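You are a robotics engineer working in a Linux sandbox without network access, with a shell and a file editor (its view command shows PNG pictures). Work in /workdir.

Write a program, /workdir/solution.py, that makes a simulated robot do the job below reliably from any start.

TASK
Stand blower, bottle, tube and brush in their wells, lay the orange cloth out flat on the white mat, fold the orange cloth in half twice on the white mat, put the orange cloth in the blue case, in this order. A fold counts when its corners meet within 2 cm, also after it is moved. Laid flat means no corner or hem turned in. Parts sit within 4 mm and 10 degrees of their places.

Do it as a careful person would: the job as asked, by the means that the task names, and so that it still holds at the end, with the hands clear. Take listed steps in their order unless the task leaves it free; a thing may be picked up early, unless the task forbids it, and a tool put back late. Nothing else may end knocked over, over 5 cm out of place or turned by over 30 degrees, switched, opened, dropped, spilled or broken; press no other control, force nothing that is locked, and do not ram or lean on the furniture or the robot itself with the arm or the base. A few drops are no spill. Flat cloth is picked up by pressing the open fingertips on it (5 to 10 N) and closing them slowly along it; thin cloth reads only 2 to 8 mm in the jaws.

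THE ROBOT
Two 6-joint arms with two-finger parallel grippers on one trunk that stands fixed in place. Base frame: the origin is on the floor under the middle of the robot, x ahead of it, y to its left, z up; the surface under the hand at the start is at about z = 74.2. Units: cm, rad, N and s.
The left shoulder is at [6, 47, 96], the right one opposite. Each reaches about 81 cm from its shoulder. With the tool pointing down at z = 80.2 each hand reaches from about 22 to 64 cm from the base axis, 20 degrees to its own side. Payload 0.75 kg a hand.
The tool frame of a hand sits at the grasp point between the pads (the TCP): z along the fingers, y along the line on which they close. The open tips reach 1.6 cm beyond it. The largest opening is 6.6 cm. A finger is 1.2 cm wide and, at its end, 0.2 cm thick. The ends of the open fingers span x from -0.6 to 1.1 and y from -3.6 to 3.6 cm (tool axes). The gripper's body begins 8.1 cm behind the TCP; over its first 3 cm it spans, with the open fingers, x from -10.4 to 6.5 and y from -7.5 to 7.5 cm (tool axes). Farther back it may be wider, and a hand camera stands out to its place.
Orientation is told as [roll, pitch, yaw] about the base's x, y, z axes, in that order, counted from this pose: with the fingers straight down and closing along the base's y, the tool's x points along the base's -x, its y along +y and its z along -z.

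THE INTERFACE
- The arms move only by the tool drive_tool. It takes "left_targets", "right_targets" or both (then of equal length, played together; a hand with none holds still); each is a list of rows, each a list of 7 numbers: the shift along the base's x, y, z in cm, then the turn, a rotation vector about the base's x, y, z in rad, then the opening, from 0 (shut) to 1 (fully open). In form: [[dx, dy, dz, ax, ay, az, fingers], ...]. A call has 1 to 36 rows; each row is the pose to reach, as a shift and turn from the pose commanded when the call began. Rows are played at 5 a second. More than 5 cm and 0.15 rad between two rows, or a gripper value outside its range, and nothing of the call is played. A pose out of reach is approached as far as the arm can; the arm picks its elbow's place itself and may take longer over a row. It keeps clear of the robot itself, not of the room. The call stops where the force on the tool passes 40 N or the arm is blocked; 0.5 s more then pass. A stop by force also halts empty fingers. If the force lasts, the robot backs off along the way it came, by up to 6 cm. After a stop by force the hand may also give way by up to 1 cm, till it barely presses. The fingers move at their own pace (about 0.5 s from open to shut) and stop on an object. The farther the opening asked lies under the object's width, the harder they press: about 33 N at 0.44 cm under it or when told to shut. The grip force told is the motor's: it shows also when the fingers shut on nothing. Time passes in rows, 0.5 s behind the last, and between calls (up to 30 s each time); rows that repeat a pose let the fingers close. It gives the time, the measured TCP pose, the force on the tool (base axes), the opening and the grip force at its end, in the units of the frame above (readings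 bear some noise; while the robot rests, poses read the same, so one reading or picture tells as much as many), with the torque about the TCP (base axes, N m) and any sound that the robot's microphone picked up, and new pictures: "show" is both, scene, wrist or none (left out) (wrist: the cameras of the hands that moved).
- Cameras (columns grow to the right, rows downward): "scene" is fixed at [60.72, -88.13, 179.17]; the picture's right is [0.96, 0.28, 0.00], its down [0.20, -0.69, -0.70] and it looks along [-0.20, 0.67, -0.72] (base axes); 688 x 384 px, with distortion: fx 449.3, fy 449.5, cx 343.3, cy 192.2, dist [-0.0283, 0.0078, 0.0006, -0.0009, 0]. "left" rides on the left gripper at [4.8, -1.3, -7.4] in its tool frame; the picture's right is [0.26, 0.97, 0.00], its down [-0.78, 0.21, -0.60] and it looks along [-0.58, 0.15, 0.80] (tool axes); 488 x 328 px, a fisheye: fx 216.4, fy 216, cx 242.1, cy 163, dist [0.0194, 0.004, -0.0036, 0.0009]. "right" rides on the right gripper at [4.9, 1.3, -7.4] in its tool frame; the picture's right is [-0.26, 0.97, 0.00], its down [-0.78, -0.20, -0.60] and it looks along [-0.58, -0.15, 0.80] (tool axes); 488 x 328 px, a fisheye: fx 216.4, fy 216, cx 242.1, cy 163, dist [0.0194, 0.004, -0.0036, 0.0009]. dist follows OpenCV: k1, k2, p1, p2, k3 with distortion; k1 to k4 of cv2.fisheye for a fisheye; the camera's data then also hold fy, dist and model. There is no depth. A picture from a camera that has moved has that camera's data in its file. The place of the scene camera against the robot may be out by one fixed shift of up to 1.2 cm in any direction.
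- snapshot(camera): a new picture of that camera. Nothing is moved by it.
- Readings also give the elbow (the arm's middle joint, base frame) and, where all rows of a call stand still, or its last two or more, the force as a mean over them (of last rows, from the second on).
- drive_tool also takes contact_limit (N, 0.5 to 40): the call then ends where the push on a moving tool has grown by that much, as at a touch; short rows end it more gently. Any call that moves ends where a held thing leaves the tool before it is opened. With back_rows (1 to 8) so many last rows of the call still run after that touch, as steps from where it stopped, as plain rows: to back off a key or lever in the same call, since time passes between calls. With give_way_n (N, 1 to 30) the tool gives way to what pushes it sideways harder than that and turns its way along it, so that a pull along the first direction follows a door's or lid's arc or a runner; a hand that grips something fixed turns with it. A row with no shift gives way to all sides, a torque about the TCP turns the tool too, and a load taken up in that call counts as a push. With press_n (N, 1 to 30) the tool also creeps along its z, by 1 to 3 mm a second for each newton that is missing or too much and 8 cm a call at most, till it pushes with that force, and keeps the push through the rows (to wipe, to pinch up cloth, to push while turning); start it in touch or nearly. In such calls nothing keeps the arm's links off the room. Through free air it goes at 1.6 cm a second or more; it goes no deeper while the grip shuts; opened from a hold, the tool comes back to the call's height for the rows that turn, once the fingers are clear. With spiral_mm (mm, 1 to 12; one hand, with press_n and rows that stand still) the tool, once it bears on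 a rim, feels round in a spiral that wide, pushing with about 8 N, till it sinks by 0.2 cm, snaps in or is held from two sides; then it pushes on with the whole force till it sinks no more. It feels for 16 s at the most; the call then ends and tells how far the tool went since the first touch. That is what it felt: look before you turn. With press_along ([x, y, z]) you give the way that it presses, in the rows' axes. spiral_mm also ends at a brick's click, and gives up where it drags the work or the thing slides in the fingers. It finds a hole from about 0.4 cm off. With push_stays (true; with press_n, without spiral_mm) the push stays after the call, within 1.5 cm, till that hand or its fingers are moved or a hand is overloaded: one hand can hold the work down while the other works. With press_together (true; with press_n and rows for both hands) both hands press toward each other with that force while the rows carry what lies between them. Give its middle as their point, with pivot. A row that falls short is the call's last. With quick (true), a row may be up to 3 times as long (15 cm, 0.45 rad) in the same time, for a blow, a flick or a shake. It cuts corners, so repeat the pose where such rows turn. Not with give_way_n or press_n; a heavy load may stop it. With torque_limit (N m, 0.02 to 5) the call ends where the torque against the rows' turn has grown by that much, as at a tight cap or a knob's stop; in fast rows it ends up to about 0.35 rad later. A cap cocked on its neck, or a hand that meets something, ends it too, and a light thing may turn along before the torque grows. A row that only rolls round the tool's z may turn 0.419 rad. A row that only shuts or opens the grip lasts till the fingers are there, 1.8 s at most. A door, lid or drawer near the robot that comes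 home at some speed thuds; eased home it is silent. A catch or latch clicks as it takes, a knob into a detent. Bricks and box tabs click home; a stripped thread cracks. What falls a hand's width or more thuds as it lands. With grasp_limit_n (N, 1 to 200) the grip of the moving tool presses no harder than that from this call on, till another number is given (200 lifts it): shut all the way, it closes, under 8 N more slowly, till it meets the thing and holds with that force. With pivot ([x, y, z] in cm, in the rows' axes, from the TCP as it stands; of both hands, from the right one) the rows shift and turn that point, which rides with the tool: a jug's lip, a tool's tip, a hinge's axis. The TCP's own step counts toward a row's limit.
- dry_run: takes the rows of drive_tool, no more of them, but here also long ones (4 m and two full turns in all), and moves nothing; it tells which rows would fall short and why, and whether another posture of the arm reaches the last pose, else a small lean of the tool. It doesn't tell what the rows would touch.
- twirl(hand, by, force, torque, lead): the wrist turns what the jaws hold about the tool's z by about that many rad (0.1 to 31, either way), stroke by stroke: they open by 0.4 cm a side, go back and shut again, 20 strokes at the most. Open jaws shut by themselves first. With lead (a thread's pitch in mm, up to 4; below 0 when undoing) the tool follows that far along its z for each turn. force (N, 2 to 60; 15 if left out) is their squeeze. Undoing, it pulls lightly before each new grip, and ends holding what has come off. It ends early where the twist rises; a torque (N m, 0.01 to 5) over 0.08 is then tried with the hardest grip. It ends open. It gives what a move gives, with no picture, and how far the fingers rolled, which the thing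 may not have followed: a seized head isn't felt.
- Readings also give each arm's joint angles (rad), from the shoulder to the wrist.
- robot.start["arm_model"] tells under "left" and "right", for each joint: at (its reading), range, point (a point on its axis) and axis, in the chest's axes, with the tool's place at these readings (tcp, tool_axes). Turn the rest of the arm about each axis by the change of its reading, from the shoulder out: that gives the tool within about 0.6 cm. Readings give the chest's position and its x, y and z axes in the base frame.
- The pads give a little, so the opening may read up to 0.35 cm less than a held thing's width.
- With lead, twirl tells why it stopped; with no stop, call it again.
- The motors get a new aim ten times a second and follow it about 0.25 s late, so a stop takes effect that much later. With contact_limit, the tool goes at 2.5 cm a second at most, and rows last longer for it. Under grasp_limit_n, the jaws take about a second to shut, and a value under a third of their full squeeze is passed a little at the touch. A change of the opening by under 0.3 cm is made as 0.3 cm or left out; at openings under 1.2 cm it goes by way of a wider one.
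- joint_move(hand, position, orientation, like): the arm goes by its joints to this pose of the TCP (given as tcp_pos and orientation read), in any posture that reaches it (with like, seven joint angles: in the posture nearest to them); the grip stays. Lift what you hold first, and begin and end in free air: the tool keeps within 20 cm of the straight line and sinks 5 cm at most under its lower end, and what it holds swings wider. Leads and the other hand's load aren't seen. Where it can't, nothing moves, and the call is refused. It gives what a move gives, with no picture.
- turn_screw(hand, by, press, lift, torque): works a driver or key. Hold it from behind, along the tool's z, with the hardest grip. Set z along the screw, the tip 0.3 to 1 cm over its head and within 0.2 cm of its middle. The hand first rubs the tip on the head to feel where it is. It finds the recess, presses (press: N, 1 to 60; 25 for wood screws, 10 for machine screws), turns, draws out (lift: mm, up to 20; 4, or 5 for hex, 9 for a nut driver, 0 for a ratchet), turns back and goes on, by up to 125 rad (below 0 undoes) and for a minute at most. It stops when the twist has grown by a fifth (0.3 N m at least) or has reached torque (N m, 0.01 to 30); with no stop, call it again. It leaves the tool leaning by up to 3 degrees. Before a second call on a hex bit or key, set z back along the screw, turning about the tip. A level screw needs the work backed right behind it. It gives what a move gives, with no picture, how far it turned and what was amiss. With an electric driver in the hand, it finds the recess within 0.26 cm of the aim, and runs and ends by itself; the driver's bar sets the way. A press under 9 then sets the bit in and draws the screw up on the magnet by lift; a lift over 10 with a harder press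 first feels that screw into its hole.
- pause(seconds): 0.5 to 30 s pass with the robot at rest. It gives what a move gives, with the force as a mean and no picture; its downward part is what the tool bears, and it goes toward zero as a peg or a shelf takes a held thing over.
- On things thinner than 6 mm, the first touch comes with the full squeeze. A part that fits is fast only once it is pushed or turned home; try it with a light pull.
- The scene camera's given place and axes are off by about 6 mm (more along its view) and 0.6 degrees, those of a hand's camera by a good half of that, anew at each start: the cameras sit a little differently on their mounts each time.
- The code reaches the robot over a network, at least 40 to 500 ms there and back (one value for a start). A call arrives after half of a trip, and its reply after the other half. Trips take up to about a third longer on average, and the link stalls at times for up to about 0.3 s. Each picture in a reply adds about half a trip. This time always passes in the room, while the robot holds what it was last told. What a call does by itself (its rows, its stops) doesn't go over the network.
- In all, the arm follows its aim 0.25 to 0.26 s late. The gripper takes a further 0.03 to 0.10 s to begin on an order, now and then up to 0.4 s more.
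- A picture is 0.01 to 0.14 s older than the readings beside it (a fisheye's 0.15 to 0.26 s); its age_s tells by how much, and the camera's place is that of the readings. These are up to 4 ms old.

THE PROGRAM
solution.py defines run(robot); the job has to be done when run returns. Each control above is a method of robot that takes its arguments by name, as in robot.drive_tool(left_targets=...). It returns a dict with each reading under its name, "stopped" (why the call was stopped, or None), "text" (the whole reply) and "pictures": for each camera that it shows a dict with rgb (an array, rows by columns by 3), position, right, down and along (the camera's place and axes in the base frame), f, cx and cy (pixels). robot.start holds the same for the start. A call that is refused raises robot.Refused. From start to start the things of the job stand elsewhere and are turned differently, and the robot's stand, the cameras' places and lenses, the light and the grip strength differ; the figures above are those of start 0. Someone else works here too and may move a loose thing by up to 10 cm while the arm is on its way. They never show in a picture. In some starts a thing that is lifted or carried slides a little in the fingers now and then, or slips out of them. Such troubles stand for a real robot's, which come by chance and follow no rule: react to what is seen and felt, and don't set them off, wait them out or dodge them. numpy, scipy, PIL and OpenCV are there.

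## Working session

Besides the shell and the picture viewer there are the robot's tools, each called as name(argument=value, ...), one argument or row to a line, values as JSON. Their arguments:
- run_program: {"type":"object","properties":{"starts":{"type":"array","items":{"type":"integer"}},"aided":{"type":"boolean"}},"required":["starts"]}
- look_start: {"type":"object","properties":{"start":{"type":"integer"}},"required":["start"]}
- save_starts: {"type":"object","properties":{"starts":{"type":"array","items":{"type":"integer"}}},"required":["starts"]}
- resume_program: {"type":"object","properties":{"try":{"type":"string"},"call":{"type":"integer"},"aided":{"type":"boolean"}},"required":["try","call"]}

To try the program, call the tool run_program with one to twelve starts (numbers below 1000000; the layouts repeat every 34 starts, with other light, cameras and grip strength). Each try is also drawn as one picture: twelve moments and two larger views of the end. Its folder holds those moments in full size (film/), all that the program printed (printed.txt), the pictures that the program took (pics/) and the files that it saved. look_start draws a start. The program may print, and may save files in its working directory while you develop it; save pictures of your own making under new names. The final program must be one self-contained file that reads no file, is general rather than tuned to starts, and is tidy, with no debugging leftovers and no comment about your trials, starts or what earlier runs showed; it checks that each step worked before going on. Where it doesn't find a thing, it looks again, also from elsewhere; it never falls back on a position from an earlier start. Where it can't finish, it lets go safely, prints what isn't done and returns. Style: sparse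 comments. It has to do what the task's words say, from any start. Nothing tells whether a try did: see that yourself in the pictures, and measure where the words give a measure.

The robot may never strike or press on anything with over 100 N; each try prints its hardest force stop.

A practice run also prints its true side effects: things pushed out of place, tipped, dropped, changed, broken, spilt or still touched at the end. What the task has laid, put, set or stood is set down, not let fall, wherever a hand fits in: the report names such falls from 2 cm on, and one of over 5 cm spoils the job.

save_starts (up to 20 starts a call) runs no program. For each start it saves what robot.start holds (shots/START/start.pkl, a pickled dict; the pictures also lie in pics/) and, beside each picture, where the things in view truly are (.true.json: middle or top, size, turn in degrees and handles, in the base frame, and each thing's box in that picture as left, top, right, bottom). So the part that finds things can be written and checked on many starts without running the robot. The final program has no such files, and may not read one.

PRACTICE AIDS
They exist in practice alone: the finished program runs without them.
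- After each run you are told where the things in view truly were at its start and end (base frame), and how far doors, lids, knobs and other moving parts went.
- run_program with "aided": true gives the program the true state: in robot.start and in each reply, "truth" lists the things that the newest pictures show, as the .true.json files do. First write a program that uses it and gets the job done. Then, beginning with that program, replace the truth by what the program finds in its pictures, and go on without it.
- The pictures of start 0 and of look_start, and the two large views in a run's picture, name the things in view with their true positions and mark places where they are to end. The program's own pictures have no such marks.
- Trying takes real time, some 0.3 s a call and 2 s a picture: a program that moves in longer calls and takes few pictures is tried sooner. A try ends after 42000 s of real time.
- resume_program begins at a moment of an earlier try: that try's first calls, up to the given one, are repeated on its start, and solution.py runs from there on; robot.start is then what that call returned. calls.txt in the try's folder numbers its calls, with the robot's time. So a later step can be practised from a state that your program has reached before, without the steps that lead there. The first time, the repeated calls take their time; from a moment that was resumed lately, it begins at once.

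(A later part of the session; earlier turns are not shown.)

run_program(
  starts=[121,122,123,124,125,126,127,128,129,130,131,154],
  aided=true,
)

```text
start 121: the program ran to its end; ended at 1612 s after 867 calls; force stops 0; side effects: none; picture: runs/246_start121/film.png
truly, at the start (base frame, cm): black air blower middle [51.4, 39.2, 79.4], turned -174.0 degrees; white spray bottle middle [42.4, 44.8, 79.1], turned 87.0 degrees; yellow swab tube middle [43.1, 33.6, 78.2], turned -69.0 degrees; red keyboard brush middle [61.8, 29.6, 78.6], turned -78.0 degrees; orange cloth middle [31.5, 41.8, 76.1], its own corners [[27.1, 40.1, 74.1], [35.8, 37.2, 74.1], [32.4, 35.3, 82.7], [29.8, 56.0, 74.3]], 22% lying open; white mat top [43.5, 6.0, 74.2], turned -90.0 degrees; blue case top [37.0, -27.5, 74.4], turned -90.0 degrees; blue case middle [40.3, -27.5, 75.5], turned -90.0 degrees
truly, at the end (base frame, cm): black air blower middle [51.5, -19.5, 79.8], turned 106.0 degrees; white spray bottle middle [51.6, -25.6, 79.5], turned 19.0 degrees; yellow swab tube middle [51.5, -31.2, 78.6], turned -109.0 degrees; red keyboard brush middle [51.6, -36.3, 79.0], turned -107.0 degrees; orange cloth middle [47.8, 2.2, 74.5], its own corners [[32.5, 8.0, 74.3], [32.7, 8.3, 74.9], [61.5, 9.9, 74.6], [61.6, 10.0, 74.4]], 49% lying open; white mat top [43.5, 6.0, 74.2], turned -90.0 degrees; blue case top [37.0, -27.5, 74.4], turned -90.0 degrees; blue case middle [40.2, -27.5, 75.5], turned -90.0 degrees
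CHECKPOINT packed t 411.2
FAILED the cloth does not come right

start 122: the program ran to its end; ended at 2035 s after 1006 calls; force stops 0; side effects: none; picture: runs/246_start122/film.png
truly, at the start (base frame, cm): black air blower middle [59.3, 31.0, 79.4], turned -9.0 degrees; white spray bottle middle [48.5, 22.6, 79.1], turned 169.0 degrees; yellow swab tube middle [55.9, 40.1, 78.2], turned 3.0 degrees; red keyboard brush middle [64.6, 24.8, 78.6], turned -88.0 degrees; orange cloth middle [35.5, 30.8, 75.7], its own corners [[32.2, 28.0, 74.1], [41.1, 25.3, 74.1], [33.5, 24.4, 75.0], [33.1, 42.5, 74.2]], 20% lying open; white mat top [48.5, 1.0, 74.2], turned -90.0 degrees; blue case top [42.0, -32.5, 74.4], turned -90.0 degrees
truly, at the end (base frame, cm): black air blower middle [56.5, -24.6, 79.8], turned -90.0 degrees; white spray bottle middle [56.7, -30.9, 79.5], turned 130.0 degrees; yellow swab tube middle [56.8, -36.4, 78.6], turned -46.0 degrees; red keyboard brush middle [56.9, -41.3, 79.0], turned -103.0 degrees; orange cloth middle [34.6, 0.8, 74.9], its own corners [[34.0, 19.9, 74.3], [34.2, 0.3, 74.7], [29.8, -16.7, 74.3], [42.5, 0.4, 74.3]], 38% lying open; white mat top [48.5, 1.0, 74.2], turned -90.0 degrees; blue case top [42.1, -32.8, 74.4], turned -89.0 degrees; blue case middle [45.3, -32.8, 75.5], turned -89.0 degrees
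CHECKPOINT packed t 462.5
FAILED the cloth does not come right

start 123: the program ran to its end; ended at 1740 s after 942 calls; force stops 0; side effects: none; picture: runs/246_start123/film.png
truly, at the start (base frame, cm): black air blower middle [61.5, 33.7, 79.4], turned 133.0 degrees; white spray bottle middle [49.8, 50.3, 79.1], turned 11.0 degrees; yellow swab tube middle [67.4, 51.4, 78.2], turned -104.0 degrees; red keyboard brush middle [46.3, 30.7, 78.6], turned -72.0 degrees; orange cloth middle [31.7, 43.4, 76.2], its own corners [[27.8, 40.1, 74.1], [35.9, 35.2, 74.1], [26.0, 38.7, 76.8], [36.1, 55.6, 74.1]], 20% lying open; white mat top [43.5, 6.0, 74.2], turned -90.0 degrees; blue case top [37.0, -27.5, 74.4], turned -90.0 degrees; blue case middle [40.2, -27.5, 75.5], turned -90.0 degrees
truly, at the end (base frame, cm): black air blower middle [51.7, -19.4, 79.8], turned 48.0 degrees; white spray bottle middle [51.5, -25.8, 79.5], turned -66.0 degrees; yellow swab tube middle [51.5, -31.2, 78.6], turned -160.0 degrees; red keyboard brush middle [51.5, -36.2, 79.0], turned -92.0 degrees; orange cloth middle [54.6, 6.5, 74.7], its own corners [[50.0, -8.7, 74.3], [46.9, 18.7, 76.3], [48.4, 21.4, 74.6], [52.5, -4.5, 74.7]], 47% lying open; white mat top [43.5, 6.0, 74.2], turned -90.0 degrees; blue case top [37.0, -27.5, 74.4], turned -90.0 degrees; blue case middle [40.2, -27.5, 75.5], turned -90.0 degrees; silver upright middle [33.5, -75.0, 77.0], turned -90.0 degrees
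CHECKPOINT packed t 410.7
FAILED the cloth does not come right

start 124: the program ran to its end; ended at 1135 s after 541 calls; force stops 0; side effects: none; picture: runs/246_start124/film.png
truly, at the start (base frame, cm): black air blower middle [55.5, 42.3, 79.4], turned 67.0 degrees; white spray bottle middle [41.9, 23.1, 79.1], turned 120.0 degrees; yellow swab tube middle [63.9, 45.9, 78.2], turned -149.0 degrees; red keyboard brush middle [47.0, 29.8, 78.6], turned -121.0 degrees; orange cloth middle [33.1, 38.9, 76.0], its own corners [[29.2, 35.9, 74.1], [37.6, 30.9, 74.1], [30.1, 39.1, 76.5], [34.5, 50.2, 74.1]], 21% lying open; white mat top [43.5, 1.0, 74.2], turned -90.0 degrees; blue case top [37.0, -32.5, 74.4], turned -90.0 degrees; blue case middle [40.2, -32.5, 75.5], turned -90.0 degrees
truly, at the end (base frame, cm): black air blower middle [51.6, -24.6, 79.8], turned -22.0 degrees; white spray bottle middle [51.6, -30.6, 79.5], turned 82.0 degrees; yellow swab tube middle [51.6, -36.3, 78.6], turned 162.0 degrees; red keyboard brush middle [51.7, -41.1, 79.0], turned -147.0 degrees; orange cloth middle [37.8, -31.8, 74.9], its own corners [[31.8, -24.0, 74.5], [31.6, -24.5, 74.6], [32.2, -23.1, 74.6], [32.2, -25.0, 76.2]], 27% lying open; white mat top [43.5, 1.0, 74.2], turned -90.0 degrees; blue case top [37.0, -32.5, 74.4], turned -90.0 degrees; blue case middle [40.2, -32.5, 75.5], turned -90.0 degrees
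CHECKPOINT packed t 496.6

start 125: the program ran to its end; ended at 1395 s after 742 calls; force stops 0; side effects: none; picture: runs/246_start125/film.png
truly, at the start (base frame, cm): black air blower middle [64.5, 33.7, 79.4], turned 88.0 degrees; white spray bottle middle [49.5, 27.6, 79.1], turned 84.0 degrees; yellow swab tube middle [46.9, 39.6, 78.2], turned 107.0 degrees; red keyboard brush middle [65.2, 26.3, 78.6], turned -87.0 degrees; orange cloth middle [31.5, 35.8, 76.0], its own corners [[29.2, 31.9, 74.1], [36.0, 25.9, 74.2], [28.6, 28.6, 74.1], [35.6, 46.9, 74.3]], 22% lying open; white mat top [48.5, 1.0, 74.2], turned -90.0 degrees; blue case top [42.0, -32.5, 74.4], turned -90.0 degrees
truly, at the end (base frame, cm): black air blower middle [56.7, -24.4, 79.8], turned 22.0 degrees; white spray bottle middle [56.6, -30.8, 79.5], turned 38.0 degrees; yellow swab tube middle [56.6, -36.3, 78.6], turned 59.0 degrees; red keyboard brush middle [56.6, -41.3, 79.0], turned -91.0 degrees; orange cloth middle [42.7, -31.8, 74.8], its own corners [[36.8, -23.7, 75.3], [37.0, -26.0, 77.1], [36.6, -24.0, 74.6], [36.5, -23.9, 74.7]], 26% lying open; white mat top [48.5, 1.0, 74.2], turned -90.0 degrees; blue case top [42.0, -32.5, 74.4], turned -90.0 degrees; blue case middle [45.3, -32.5, 75.5], turned -90.0 degrees
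CHECKPOINT packed t 468.2

start 126: the program ran to its end; ended at 1237 s after 690 calls; force stops 0; side effects: none; picture: runs/246_start126/film.png
truly, at the start (base frame, cm): black air blower middle [49.9, 49.9, 79.4], turned -35.0 degrees; white spray bottle middle [53.5, 38.5, 79.1], turned 128.0 degrees; yellow swab tube middle [67.2, 22.8, 78.2], turned -26.0 degrees; red keyboard brush middle [46.3, 25.2, 78.6], turned -60.0 degrees; orange cloth middle [35.5, 30.8, 76.2], its own corners [[31.4, 28.1, 74.1], [39.7, 23.4, 74.1], [32.2, 29.2, 78.7], [37.2, 41.9, 74.1]], 21% lying open; white mat top [43.5, 1.0, 74.2], turned -90.0 degrees; blue case top [37.0, -32.5, 74.4], turned -90.0 degrees; blue case middle [40.2, -32.5, 75.5], turned -90.0 degrees
truly, at the end (base frame, cm): black air blower middle [51.5, -24.5, 79.8], turned -131.0 degrees; white spray bottle middle [51.4, -30.8, 79.5], turned 76.0 degrees; yellow swab tube middle [51.5, -36.3, 78.6], turned -70.0 degrees; red keyboard brush middle [51.6, -41.1, 79.0], turned -79.0 degrees; orange cloth middle [37.7, -32.0, 74.8], its own corners [[32.2, -23.5, 75.7], [31.5, -24.7, 75.5], [32.2, -23.8, 74.5], [32.7, -23.8, 75.5]], 27% lying open; white mat top [43.5, 1.0, 74.2], turned -90.0 degrees; blue case top [36.9, -32.5, 74.4], turned -90.0 degrees; blue case middle [40.2, -32.5, 75.5], turned -90.0 degrees
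CHECKPOINT packed t 417.1

start 127: the program ran to its end; ended at 1578 s after 915 calls; force stops 0; side effects: none; picture: runs/246_start127/film.png
truly, at the start (base frame, cm): black air blower middle [55.9, 43.5, 79.4], turned 155.0 degrees; white spray bottle middle [43.8, 39.9, 79.1], turned 28.0 degrees; yellow swab tube middle [67.1, 28.4, 78.2], turned -110.0 degrees; red keyboard brush middle [50.3, 34.3, 78.6], turned -96.0 degrees; orange cloth middle [33.1, 43.9, 76.0], its own corners [[29.1, 41.3, 74.1], [37.9, 36.0, 74.1], [29.8, 38.5, 78.4], [36.0, 56.2, 74.1]], 21% lying open; white mat top [43.5, 6.0, 74.2], turned -90.0 degrees; blue case top [37.0, -27.5, 74.4], turned -90.0 degrees; blue case middle [40.2, -27.5, 75.5], turned -90.0 degrees
truly, at the end (base frame, cm): black air blower middle [51.6, -19.4, 79.8], turned 73.0 degrees; white spray bottle middle [51.7, -25.7, 79.5], turned -39.0 degrees; yellow swab tube middle [51.7, -31.2, 78.6], turned -168.0 degrees; red keyboard brush middle [51.7, -36.1, 79.0], turned -118.0 degrees; orange cloth middle [45.7, 3.7, 74.6], its own corners [[51.7, 11.3, 74.5], [52.1, 11.5, 74.7], [51.1, 11.4, 75.1], [50.6, 9.8, 74.3]], 26% lying open; white mat top [43.5, 6.0, 74.2], turned -90.0 degrees; blue case top [37.0, -27.5, 74.4], turned -90.0 degrees; blue case middle [40.2, -27.5, 75.5], turned -90.0 degrees; silver upright middle [33.5, -75.0, 77.0], turned -90.0 degrees
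CHECKPOINT packed t 387.4
FAILED the cloth does not come right

start 128: the program ran to its end; ended at 183 s after 104 calls; force stops 0; side effects: none; picture: runs/246_start128/film.png
truly, at the start (base frame, cm): black air blower middle [63.9, 45.2, 79.4], turned 1.0 degrees; white spray bottle middle [54.2, 36.0, 79.1], turned -166.0 degrees; yellow swab tube middle [51.0, 46.7, 78.2], turned 150.0 degrees; red keyboard brush middle [50.8, 26.0, 78.6], turned -107.0 degrees; orange cloth middle [29.3, 31.8, 76.4], its own corners [[25.7, 28.6, 74.1], [34.0, 22.0, 74.1], [25.8, 28.8, 79.3], [30.3, 43.9, 74.1]], 20% lying open; white mat top [43.5, 1.0, 74.2], turned -90.0 degrees; blue case top [37.0, -32.5, 74.4], turned -90.0 degrees; blue case middle [40.2, -32.5, 75.5], turned -90.0 degrees
truly, at the end (base frame, cm): black air blower middle [34.8, 7.8, 75.9], turned 131.0 degrees; white spray bottle middle [54.2, 36.0, 79.1], turned -166.0 degrees; yellow swab tube middle [51.0, 46.7, 78.2], turned 150.0 degrees; red keyboard brush middle [50.8, 26.0, 78.6], turned -107.0 degrees; orange cloth middle [29.3, 31.8, 76.4], its own corners [[25.7, 28.6, 74.1], [34.0, 22.0, 74.1], [25.8, 28.8, 79.3], [30.3, 43.9, 74.1]], 20% lying open; white mat top [43.5, 1.0, 74.2], turned -90.0 degrees; blue case top [37.0, -32.5, 74.4], turned -90.0 degrees; blue case middle [40.2, -32.5, 75.5], turned -90.0 degrees
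FAILED there is no room on the mat for the blower

start 129: the program ran to its end; ended at 1668 s after 988 calls; force stops 1, the hardest at 49 N; side effects: none; picture: runs/246_start129/film.png
truly, at the start (base frame, cm): black air blower middle [45.0, 27.2, 79.4], turned -131.0 degrees; white spray bottle middle [59.3, 32.6, 79.1], turned 2.0 degrees; yellow swab tube middle [54.4, 32.5, 78.2], turned 92.0 degrees; red keyboard brush middle [57.0, 23.2, 78.6], turned -92.0 degrees; orange cloth middle [35.1, 39.4, 75.8], its own corners [[31.7, 38.5, 74.1], [38.3, 34.1, 74.1], [31.5, 33.0, 75.8], [38.6, 52.0, 74.2]], 23% lying open; white mat top [43.5, 1.0, 74.2], turned -90.0 degrees; blue case top [37.0, -32.5, 74.4], turned -90.0 degrees; blue case middle [40.3, -32.5, 75.5], turned -90.0 degrees
truly, at the end (base frame, cm): black air blower middle [51.7, -24.4, 79.8], turned 161.0 degrees; white spray bottle middle [51.6, -30.7, 79.5], turned -68.0 degrees; yellow swab tube middle [51.5, -36.4, 78.6], turned 48.0 degrees; red keyboard brush middle [51.4, -41.2, 79.0], turned 81.0 degrees; orange cloth middle [43.8, 0.0, 74.4], its own corners [[58.6, -14.2, 74.6], [29.7, -14.9, 74.5], [29.1, 14.3, 74.3], [57.0, 14.6, 74.3]], 95% lying open; white mat top [43.5, 1.0, 74.2], turned -90.0 degrees; blue case top [36.8, -32.5, 74.4], turned -90.0 degrees; blue case middle [40.1, -32.5, 75.5], turned -90.0 degrees
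CHECKPOINT packed t 585.3
FAILED the cloth does not come right

start 130: the program ran to its end; ended at 1681 s after 890 calls; force stops 0; side effects: none; picture: runs/246_start130/film.png
truly, at the start (base frame, cm): black air blower middle [69.7, 34.2, 79.4], turned 101.0 degrees; white spray bottle middle [60.5, 31.5, 79.1], turned -41.0 degrees; yellow swab tube middle [52.8, 28.3, 78.2], turned -40.0 degrees; red keyboard brush middle [64.1, 23.8, 78.6], turned -107.0 degrees; orange cloth middle [35.7, 32.6, 76.1], its own corners [[32.3, 29.5, 74.1], [40.7, 28.3, 74.1], [32.9, 26.1, 74.1], [27.5, 44.1, 74.1]], 20% lying open; white mat top [48.5, 1.0, 74.2], turned -90.0 degrees; blue case top [42.0, -32.5, 74.4], turned -90.0 degrees; blue case middle [45.2, -32.5, 75.5], turned -90.0 degrees
truly, at the end (base frame, cm): black air blower middle [56.7, -24.5, 79.8], turned 63.0 degrees; white spray bottle middle [56.7, -30.8, 79.5], turned -89.0 degrees; yellow swab tube middle [56.6, -36.2, 78.6], turned -78.0 degrees; red keyboard brush middle [56.6, -41.2, 79.0], turned -120.0 degrees; orange cloth middle [43.0, -32.3, 75.0], its own corners [[38.4, -23.5, 75.5], [37.3, -24.0, 74.8], [37.5, -23.8, 74.5], [37.4, -25.6, 75.3]], 26% lying open; white mat top [48.5, 1.0, 74.2], turned -90.0 degrees; blue case top [42.0, -32.5, 74.4], turned -90.0 degrees; blue case middle [45.2, -32.5, 75.5], turned -90.0 degrees
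CHECKPOINT packed t 433.8

start 131: the program ran to its end; ended at 1046 s after 532 calls; force stops 0; side effects: none; picture: runs/246_start131/film.png
truly, at the start (base frame, cm): black air blower middle [56.5, 42.8, 79.4], turned 133.0 degrees; white spray bottle middle [61.0, 30.9, 79.1], turned -78.0 degrees; yellow swab tube middle [52.6, 30.4, 78.2], turned 23.0 degrees; red keyboard brush middle [42.1, 23.0, 78.6], turned -93.0 degrees; orange cloth middle [31.3, 32.0, 76.4], its own corners [[27.2, 29.6, 74.2], [35.8, 24.7, 74.1], [27.3, 27.4, 76.9], [30.7, 44.3, 74.2]], 21% lying open; white mat top [38.5, 1.0, 74.2], turned -90.0 degrees; blue case top [32.0, -32.5, 74.4], turned -90.0 degrees; blue case middle [35.3, -32.5, 75.5], turned -90.0 degrees
truly, at the end (base frame, cm): black air blower middle [46.4, -24.4, 79.8], turned 46.0 degrees; white spray bottle middle [46.5, -30.8, 79.5], turned -101.0 degrees; yellow swab tube middle [46.6, -36.2, 78.6], turned -15.0 degrees; red keyboard brush middle [46.7, -41.1, 79.0], turned -107.0 degrees; orange cloth middle [32.5, -32.5, 74.8], its own corners [[26.7, -24.6, 75.0], [26.8, -24.3, 74.7], [26.6, -24.7, 74.7], [26.5, -25.2, 74.5]], 26% lying open; white mat top [38.5, 1.0, 74.2], turned -90.0 degrees; blue case top [32.0, -32.5, 74.4], turned -90.0 degrees; blue case middle [35.3, -32.5, 75.5], turned -90.0 degrees
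CHECKPOINT packed t 469.2

start 154: the program ran to its end; ended at 192 s after 99 calls; force stops 0; side effects: none; picture: runs/246_start154/film.png
truly, at the start (base frame, cm): black air blower middle [43.0, 38.0, 79.4], turned 105.0 degrees; white spray bottle middle [55.1, 36.9, 79.1], turned 38.0 degrees; yellow swab tube middle [45.3, 46.8, 78.2], turned 92.0 degrees; red keyboard brush middle [37.6, 35.6, 78.6], turned -68.0 degrees; orange cloth middle [25.6, 47.8, 76.0], its own corners [[22.5, 44.9, 74.1], [29.2, 38.8, 74.1], [20.9, 43.3, 77.3], [30.2, 59.5, 74.1]], 21% lying open; white mat top [38.5, 11.0, 74.2], turned -90.0 degrees; blue case top [32.0, -22.5, 74.4], turned -90.0 degrees; blue case middle [35.3, -22.5, 75.5], turned -90.0 degrees
truly, at the end (base frame, cm): black air blower middle [31.4, 4.9, 75.9], turned -133.0 degrees; white spray bottle middle [55.1, 36.9, 79.1], turned 38.0 degrees; yellow swab tube middle [45.3, 46.8, 78.2], turned 92.0 degrees; red keyboard brush middle [37.6, 35.6, 78.6], turned -68.0 degrees; orange cloth middle [25.6, 47.8, 76.0], its own corners [[22.5, 44.9, 74.1], [29.2, 38.8, 74.1], [20.9, 43.3, 77.3], [30.2, 59.5, 74.1]], 21% lying open; white mat top [38.5, 11.0, 74.2], turned -90.0 degrees; blue case top [32.0, -22.5, 74.4], turned -90.0 degrees; blue case middle [35.3, -22.5, 75.5], turned -90.0 degrees; silver upright middle [28.5, -70.0, 77.0], turned -90.0 degrees; black cross rail middle [41.0, -70.0, 79.1], turned 0.0 degrees
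FAILED there is no room on the mat for the blower
```

```bash
cd /workdir; python3 steps.py 246 | sed 's/\[STOP \([0-9]*\) stopped[^]]*\]/[\1]/g; s/ square_up/q/g; s/ turn_over/O/g; s/ turn/T/g; s/ slide/s/g'; for s in 128 154; do echo; cut -c1-170 runs/246_start$s/log.txt | head -50; done
```

```text
246_start121 0:185/.22S!not come 1:192/.24S!reach 2:510/.61S 3:444/.52S 4:452/.53S 5:657/.78S 6:745/.88S 7:759/.9S 8:797/.94m 9:797/.94m 10:813/.95m 11:783/.91m 12:745/.86S 13:711/.84S [499] 14:634/.75S 15:779/.91m 16:792/.93m 17:803/.95m 18:824/.97m 19:817/.96q 20:835/.98 F1 21:427/.49 Cr 22:422/.51T 23:408/.48s 24:413/.5 F2=2.3 25:225/.27S 26:295/.37S 27:407/.5S 28:451/.55S 29:462/.55S 30:833/.98m 31:832/.97m 32:831/.97 F1 33:426/.5 Cr 34:423/.49T 35:415/.5s [FAILED Traceback (most recent call last)]
246_start122 0:167/.2S!not come 1:186/.23S!not come 2:191/.23S 3:306/.37S 4:395/.48S 5:597/.71S 6:792/.93m 7:804/.94m 8:824/.96m 9:832/.97m 10:843/.98m 11:843/.98 F1 12:426/.5S 13:410/.49S 14:368/.44S 15:371/.46S 16:425/.5S 17:438/.53S 18:432/.52S 19:382/.46S 20:422/.51S 21:401/.49S 22:398/.49S 23:383/.46S 24:421/.51S 25:385/.47S 26:329/.41S 27:335/.4S 28:360/.43S 29:344/.42S 30:752/.88S 31:738/.86S 32:657/.78S 33:294/.37S 34:303/.38S 35:290/.37S!not come [FAILED Traceback (most recent call last)]
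246_start123 0:178/.2S 1:347/.43S 2:498/.57S 3:591/.69S!not come 4:588/.69S 5:735/.86S 6:791/.92m 7:803/.92m 8:814/.95m 9:835/.98m 10:787/.92m 11:826/.96S 12:764/.89S 13:756/.88S!reach 14:335/.41S 15:467/.56S 16:457/.54S 17:563/.66S!reach 18:394/.48S 19:733/.86S 20:699/.82S 21:784/.91m 22:834/.98m 23:850/.98m 24:840/.98m 25:841/.97 F1 26:426/.5 Cr 27:434/.51T 28:425/.51T 29:414/.5S 30:379/.46S 31:372/.46S 32:345/.42S 33:287/.37S 34:324/.39S 35:368/.46S [FAILED Traceback (most recent call last)]
246_start124 0:186/.21S 1:425/.51S 2:503/.6S!not come 3:527/.62S!not come 4:548/.64S [359] 5:569/.67S 6:818/.95m 7:823/.96m 8:841/.98 F1 9:431/.5 Cr 10:427/.51T 11:422/.5s 12:425/.5 F2=2.7 13:217/.27 ST=2.5 [DONE 1134.3 [541]]
246_start125 0:184/.22S 1:440/.52S 2:635/.74S 3:550/.66S 4:801/.92m 5:796/.94m 6:814/.94S 7:785/.92q 8:843/.98m 9:845/.98m 10:842/.97m 11:837/.96m 12:843/.98m 13:827/.97q 14:843/.98O 15:708/.81S 16:635/.74S 17:579/.7S 18:798/.93q 19:836/.98m 20:841/.98m 21:854/.99 F1 22:423/.5 Cr 23:428/.5T 24:425/.51s 25:428/.51 F2=2.8 26:216/.26 ST=3.2 [DONE 1395.0 [742]]
246_start126 0:234/.27S 1:441/.53S 2:436/.53S 3:441/.52S 4:425/.51S 5:649/.77S 6:752/.88S 7:729/.85S 8:765/.9S 9:760/.88S 10:729/.85S 11:828/.97m 12:845/.99m 13:845/.99 F1 14:422/.49 Cr 15:424/.53T 16:422/.51T 17:416/.5s 18:421/.5 F2=1.7 19:217/.27s 20:218/.26 ST=1.5 [DONE 1236.5 [690]]
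246_start127 0:170/.21S!not come 1:169/.2S!reach 2:299/.37S!not come 3:302/.38S [340] 4:272/.35S 5:383/.48S!reach 6:293/.37S 7:355/.45S 8:746/.87S 9:787/.94m 10:814/.95m 11:822/.96m 12:822/.96m 13:840/.97 F1 [554] 14:429/.5 Cr 15:426/.52T 16:420/.5s 17:426/.5 F2=2.5 18:220/.26S 19:283/.35S 20:583/.69S 21:564/.67S 22:782/.91S 23:777/.91q 24:842/.98m 25:845/.99m 26:827/.96m 27:817/.94m 28:818/.95m 29:835/.96m 30:828/.97 F1 31:426/.49 Cr 32:425/.5T 33:419/.5s 34:427/.51 F2=2.2 35:216/.26s [FAILED Traceback (most recent call last)]
246_start128 [52]!LOST the [FAILED ~~~~^^^^^^]
246_start129 [264] [278] 0:194/.23S 1:340/.42S 2:387/.46S 3:820/.95m 4:823/.97m 5:836/.97m 6:846/.98 F1 7:433/.5 Cr 8:424/.52T 9:426/.51s 10:424/.51 F2 [551]!slipped [552] 11:348/.43S 12:367/.44S 13:320/.4S 14:719/.85S 15:808/.96m 16:826/.94m 17:831/.97 F1 18:424/.51 Cr 19:426/.51T 20:418/.5s 21:416/.5 F2 [737]!slipped 22:360/.44S 23:678/.81S 24:711/.83S 25:809/.94m 26:830/.97m 27:845/.98m 28:840/.99 F1 29:429/.5 Cr 30:423/.5T 31:420/.51s 32:424/.5 F2 [910]!slipped [911] 33:335/.4S 34:290/.36S 35:333/.41S [FAILED Traceback (most recent call last)]
246_start130 0:164/.2S 1:400/.48S 2:493/.58S 3:314/.37S 4:309/.4S 5:823/.96m 6:822/.95m 7:834/.97m 8:833/.97 F1 9:428/.5 Cr 10:422/.49T 11:419/.5s 12:423/.51T 13:407/.48s 14:416/.5 F2=1.0 15:213/.26 ST=0.9 16:224/.26S 17:114/.16S [612]!slipped 18:179/.22S 19:271/.33S 20:653/.77S 21:616/.73S 22:808/.93m 23:833/.95q 24:850/.99m 25:840/.97m 26:834/.97 F1 27:428/.5 Cr 28:424/.51T 29:419/.51s 30:425/.51 F2=1.9 31:210/.25 ST=2.3 [DONE 1680.5 [890]]
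246_start131 0:184/.21S 1:292/.37S 2:260/.34S 3:438/.54S 4:523/.63S 5:831/.98m 6:831/.98m 7:835/.97 F1 8:429/.51 Cr 9:424/.5T 10:420/.5s 11:422/.5 F2=1.0 12:218/.26s 13:218/.26 ST=1.0 [DONE 1046.0 [532]]
246_start154 [72]!LOST the [FAILED ~~~~^^^^^^]

  case [ 37.43 -32.5   -0.    -0.04] 1.0
locate blower [('blower', ([64.35, 45.34, 74.  ]), (1.0), (0.98)), ('bottle', ([54.66, 36.13, 74.  ]), (1.0), (0.65)), ('tube', ([51.45, 46.86, 74.  ]), (1.0), (0.89)), (
locate blower [('blower', ([64.37, 45.35, 74.  ]), (1.0), (1.98)), ('bottle', ([54.67, 36.12, 74.  ]), (1.0), (1.43)), ('tube', ([51.45, 46.86, 74.  ]), (1.0), (0.89)), (
blower left ((0.12199858832790464), (0.30000000000000004)) [37.89 -4.92 74.2 ] -1.02
  before [-0.16  0.02  0.  ] 0.85 T[ 0.07 -0.09  0.  ] 0
  around [ 0.03 -0.    0.  ] [0.55] T[ 0.04 -0.09  0.  ] 0 [ 0.06 -0.04  1.32]
  closed 3.39 5.9 [ 1.32 -0.02  4.08] [-0.29  0.   -0.96]
  carry at 77.7 0 1.63 [37.89 -4.92 74.2 ]
STOP 52 stopped in row 4 (left hand): the held thing left the tool; the commanded pose is now the measured one
LOST the blower is not in the hand 77.9
locate blower [('tube', ([51.43, 46.87, 74.  ]), (1.0), (0.92))]
locate blower [('bottle', ([54.65, 36.17, 74.  ]), (1.0), (1.05)), ('tube', ([51.43, 46.87, 74.  ]), (1.0), (1.62)), ('brush', ([51.29, 26.29, 74.  ]), (1.0), (0.89))]
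locate blower [('blower', ([64.65, 44.96, 76.52]), (-0.2), (1.89)), ('bottle', ([54.64, 36.14, 74.  ]), (1.0), (1.37)), ('tube', ([51.43, 46.87, 74.  ]), (1.0), (1.58)), 
  before [-0.3   0.    0.25] 0.67 T[ 5.54  0.11 -6.47] 98
  around [0.11 0.06 0.  ] [0.29] T[ 5.43  0.05 -6.47] 98 [-0.06 -0.01  1.17]
  closed 3.33 5.9 [ 3.1  -0.18 -1.64] [-0.81  0.    0.58]
  carry at 87.43 0 2.9 [30.18 10.13 77.04]
  held 3.22 [0.25 0.27 0.61] 2 [ 0.05 -0.08  0.21] [-0.  0. -0.] T[ 5.43  0.09 -6.51] 97
locate blower [('blower', ([30.43,  9.87, 76.63]), (-0.2), (0.97)), ('tube', ([51.35, 46.65, 74.  ]), (1.0), (0.92))]
locate blower [('blower', ([30.39,  9.75, 76.83]), (-0.2), (1.97)), ('bottle', ([54.55, 35.99, 74.  ]), (1.0), (0.88)), ('tube', ([51.33, 46.65, 74.  ]), (1.0), (1.92)), 
  before [0.15 0.11 0.13] 0.92 T[ 4.75 -2.18 -6.46] 98
  around [-0.05  0.01  0.  ] [0.7] T[ 4.79 -2.19 -6.46] 98 [-0.13  0.14  1.18]
  closed 3.25 6.2 [ 3.83 -0.17  1.55] [-0.94 -0.02 -0.34]
FAILED ~~~~^^^^^^
  File "solution.py", line 1405, in stand_up
    return self.put_back(arm, item)
           ~~~~~~~~~~~~~^^^^^^^^^^^
  File "solution.py", line 1311, in put_back
    self.set_down(arm, item, *self.free_place(arm, item, tilt, arm.pose))
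                              ~~~~~~~~~~~~~~~^^^^^^^^^^^^^^^^^^^^^^^^^^^
  File "solution.py", line 1186, in free_place
    raise Trouble(f"there is no room on the mat for the {item.name}")
<run_path>.Trouble: there is no room on the mat for the blower


  case [ 31.97 -22.55   0.     0.02] 1.0
locate blower [('blower', ([42.97, 38.08, 74.  ]), (1.0), (0.99)), ('tube', ([45.28, 46.8 , 74.  ]), (1.0), (0.49)), ('brush', ([37.54, 35.68, 74.  ]), (1.0), (0.83))]
locate blower [('blower', ([42.96, 38.07, 74.  ]), (1.0), (1.99)), ('bottle', ([55.08, 36.85, 74.  ]), (1.0), (0.75)), ('tube', ([45.28, 46.81, 74.  ]), (1.0), (1.36)), (
blower left ((-0.38687955873007185), (0.0)) [29.46  0.53 74.2 ] -1.1
  before [ 0.05 -0.01  0.  ] 0.93 T[-0.06 -0.03  0.  ] 0
  around [-0.    0.02  0.  ] [0.71] T[-0.06 -0.05  0.  ] 0 [-0.03  0.02  1.36]
  closed 3.61 5.3 [ 0.41 -0.15  4.28] [-0.01  0.01 -1.  ]
  carry at 76.2 0 2.0 [29.46  0.53 74.2 ]
  held 3.61 [0.56 0.56 0.58] 0 [-0.04  0.03 -0.01] [ 0.01  0.   -0.  ] T[-0.03  0.    0.01] 1
  held 3.61 [0.57 0.58 0.6 ] 0 [-0.05  0.04 -0.01] [ 0.01 -0.   -0.  ] T[-0.05  0.01 -0.  ] 1
  set [ 0.   -0.09  0.08] [-0.3 -0.3  1.3] T[ 0.   0.1 -0. ] 1
blower way ((1.1115909313383265), (0.0)) 104.9
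  before [-0.    0.13  0.  ] 0.92 T[ 0.   -0.14 -0.  ] 0
  around [-0.06 -0.05  0.  ] [0.64] T[ 0.06 -0.09 -0.  ] 0 [-0.03  0.15  1.41]
  closed 3.59 5.1 [0.31 0.   4.13] [-0. -0. -1.]
  carry at 80.0 0 3.0 [ 47.34 -13.86  74.42]
STOP 72 stopped in row 5 (right hand): the held thing left the tool; the commanded pose is now the measured one
LOST the blower is not in the hand 132.2
locate blower [('bottle', ([55.15, 37.09, 74.  ]), (1.0), (0.83)), ('tube', ([45.39, 47.15, 74.  ]), (1.0), (0.97)), ('brush', ([37.56, 35.8 , 74.  ]), (1.0), (0.87))]
locate blower [('bottle', ([55.15, 37.14, 74.  ]), (1.0), (1.68)), ('tube', ([45.39, 47.15, 74.  ]), (1.0), (0.97)), ('brush', ([37.56, 35.8 , 74.  ]), (1.0), (0.87))]
locate blower [('blower', ([29.31,  0.3 , 76.9 ]), (-0.2), (0.99)), ('bottle', ([55.04, 36.99, 74.  ]), (1.0), (0.96)), ('tube', ([45.29, 46.8 , 74.  ]), (1.0), (0.53)), 
  before [ 0.02 -0.16 -0.33] 0.93 T[ 1.82  5.09 -6.08] 98
  around [-0.    0.01  0.  ] [0.71] T[ 1.82  5.08 -6.08] 98 [0.02 0.05 1.13]
  closed 3.38 6.6 [3.51 0.16 2.56] [-0.85  0.   -0.53]
FAILED ~~~~^^^^^^
  File "solution.py", line 1405, in stand_up
    return self.put_back(arm, item)
           ~~~~~~~~~~~~~^^^^^^^^^^^
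  File "solution.py", line 1311, in put_back
    self.set_down(arm, item, *self.free_place(arm, item, tilt, arm.pose))
                              ~~~~~~~~~~~~~~~^^^^^^^^^^^^^^^^^^^^^^^^^^^
  File "solution.py", line 1186, in free_place
    raise Trouble(f"there is no room on the mat for the {item.name}")
<run_path>.Trouble: there is no room on the mat for the blower
```

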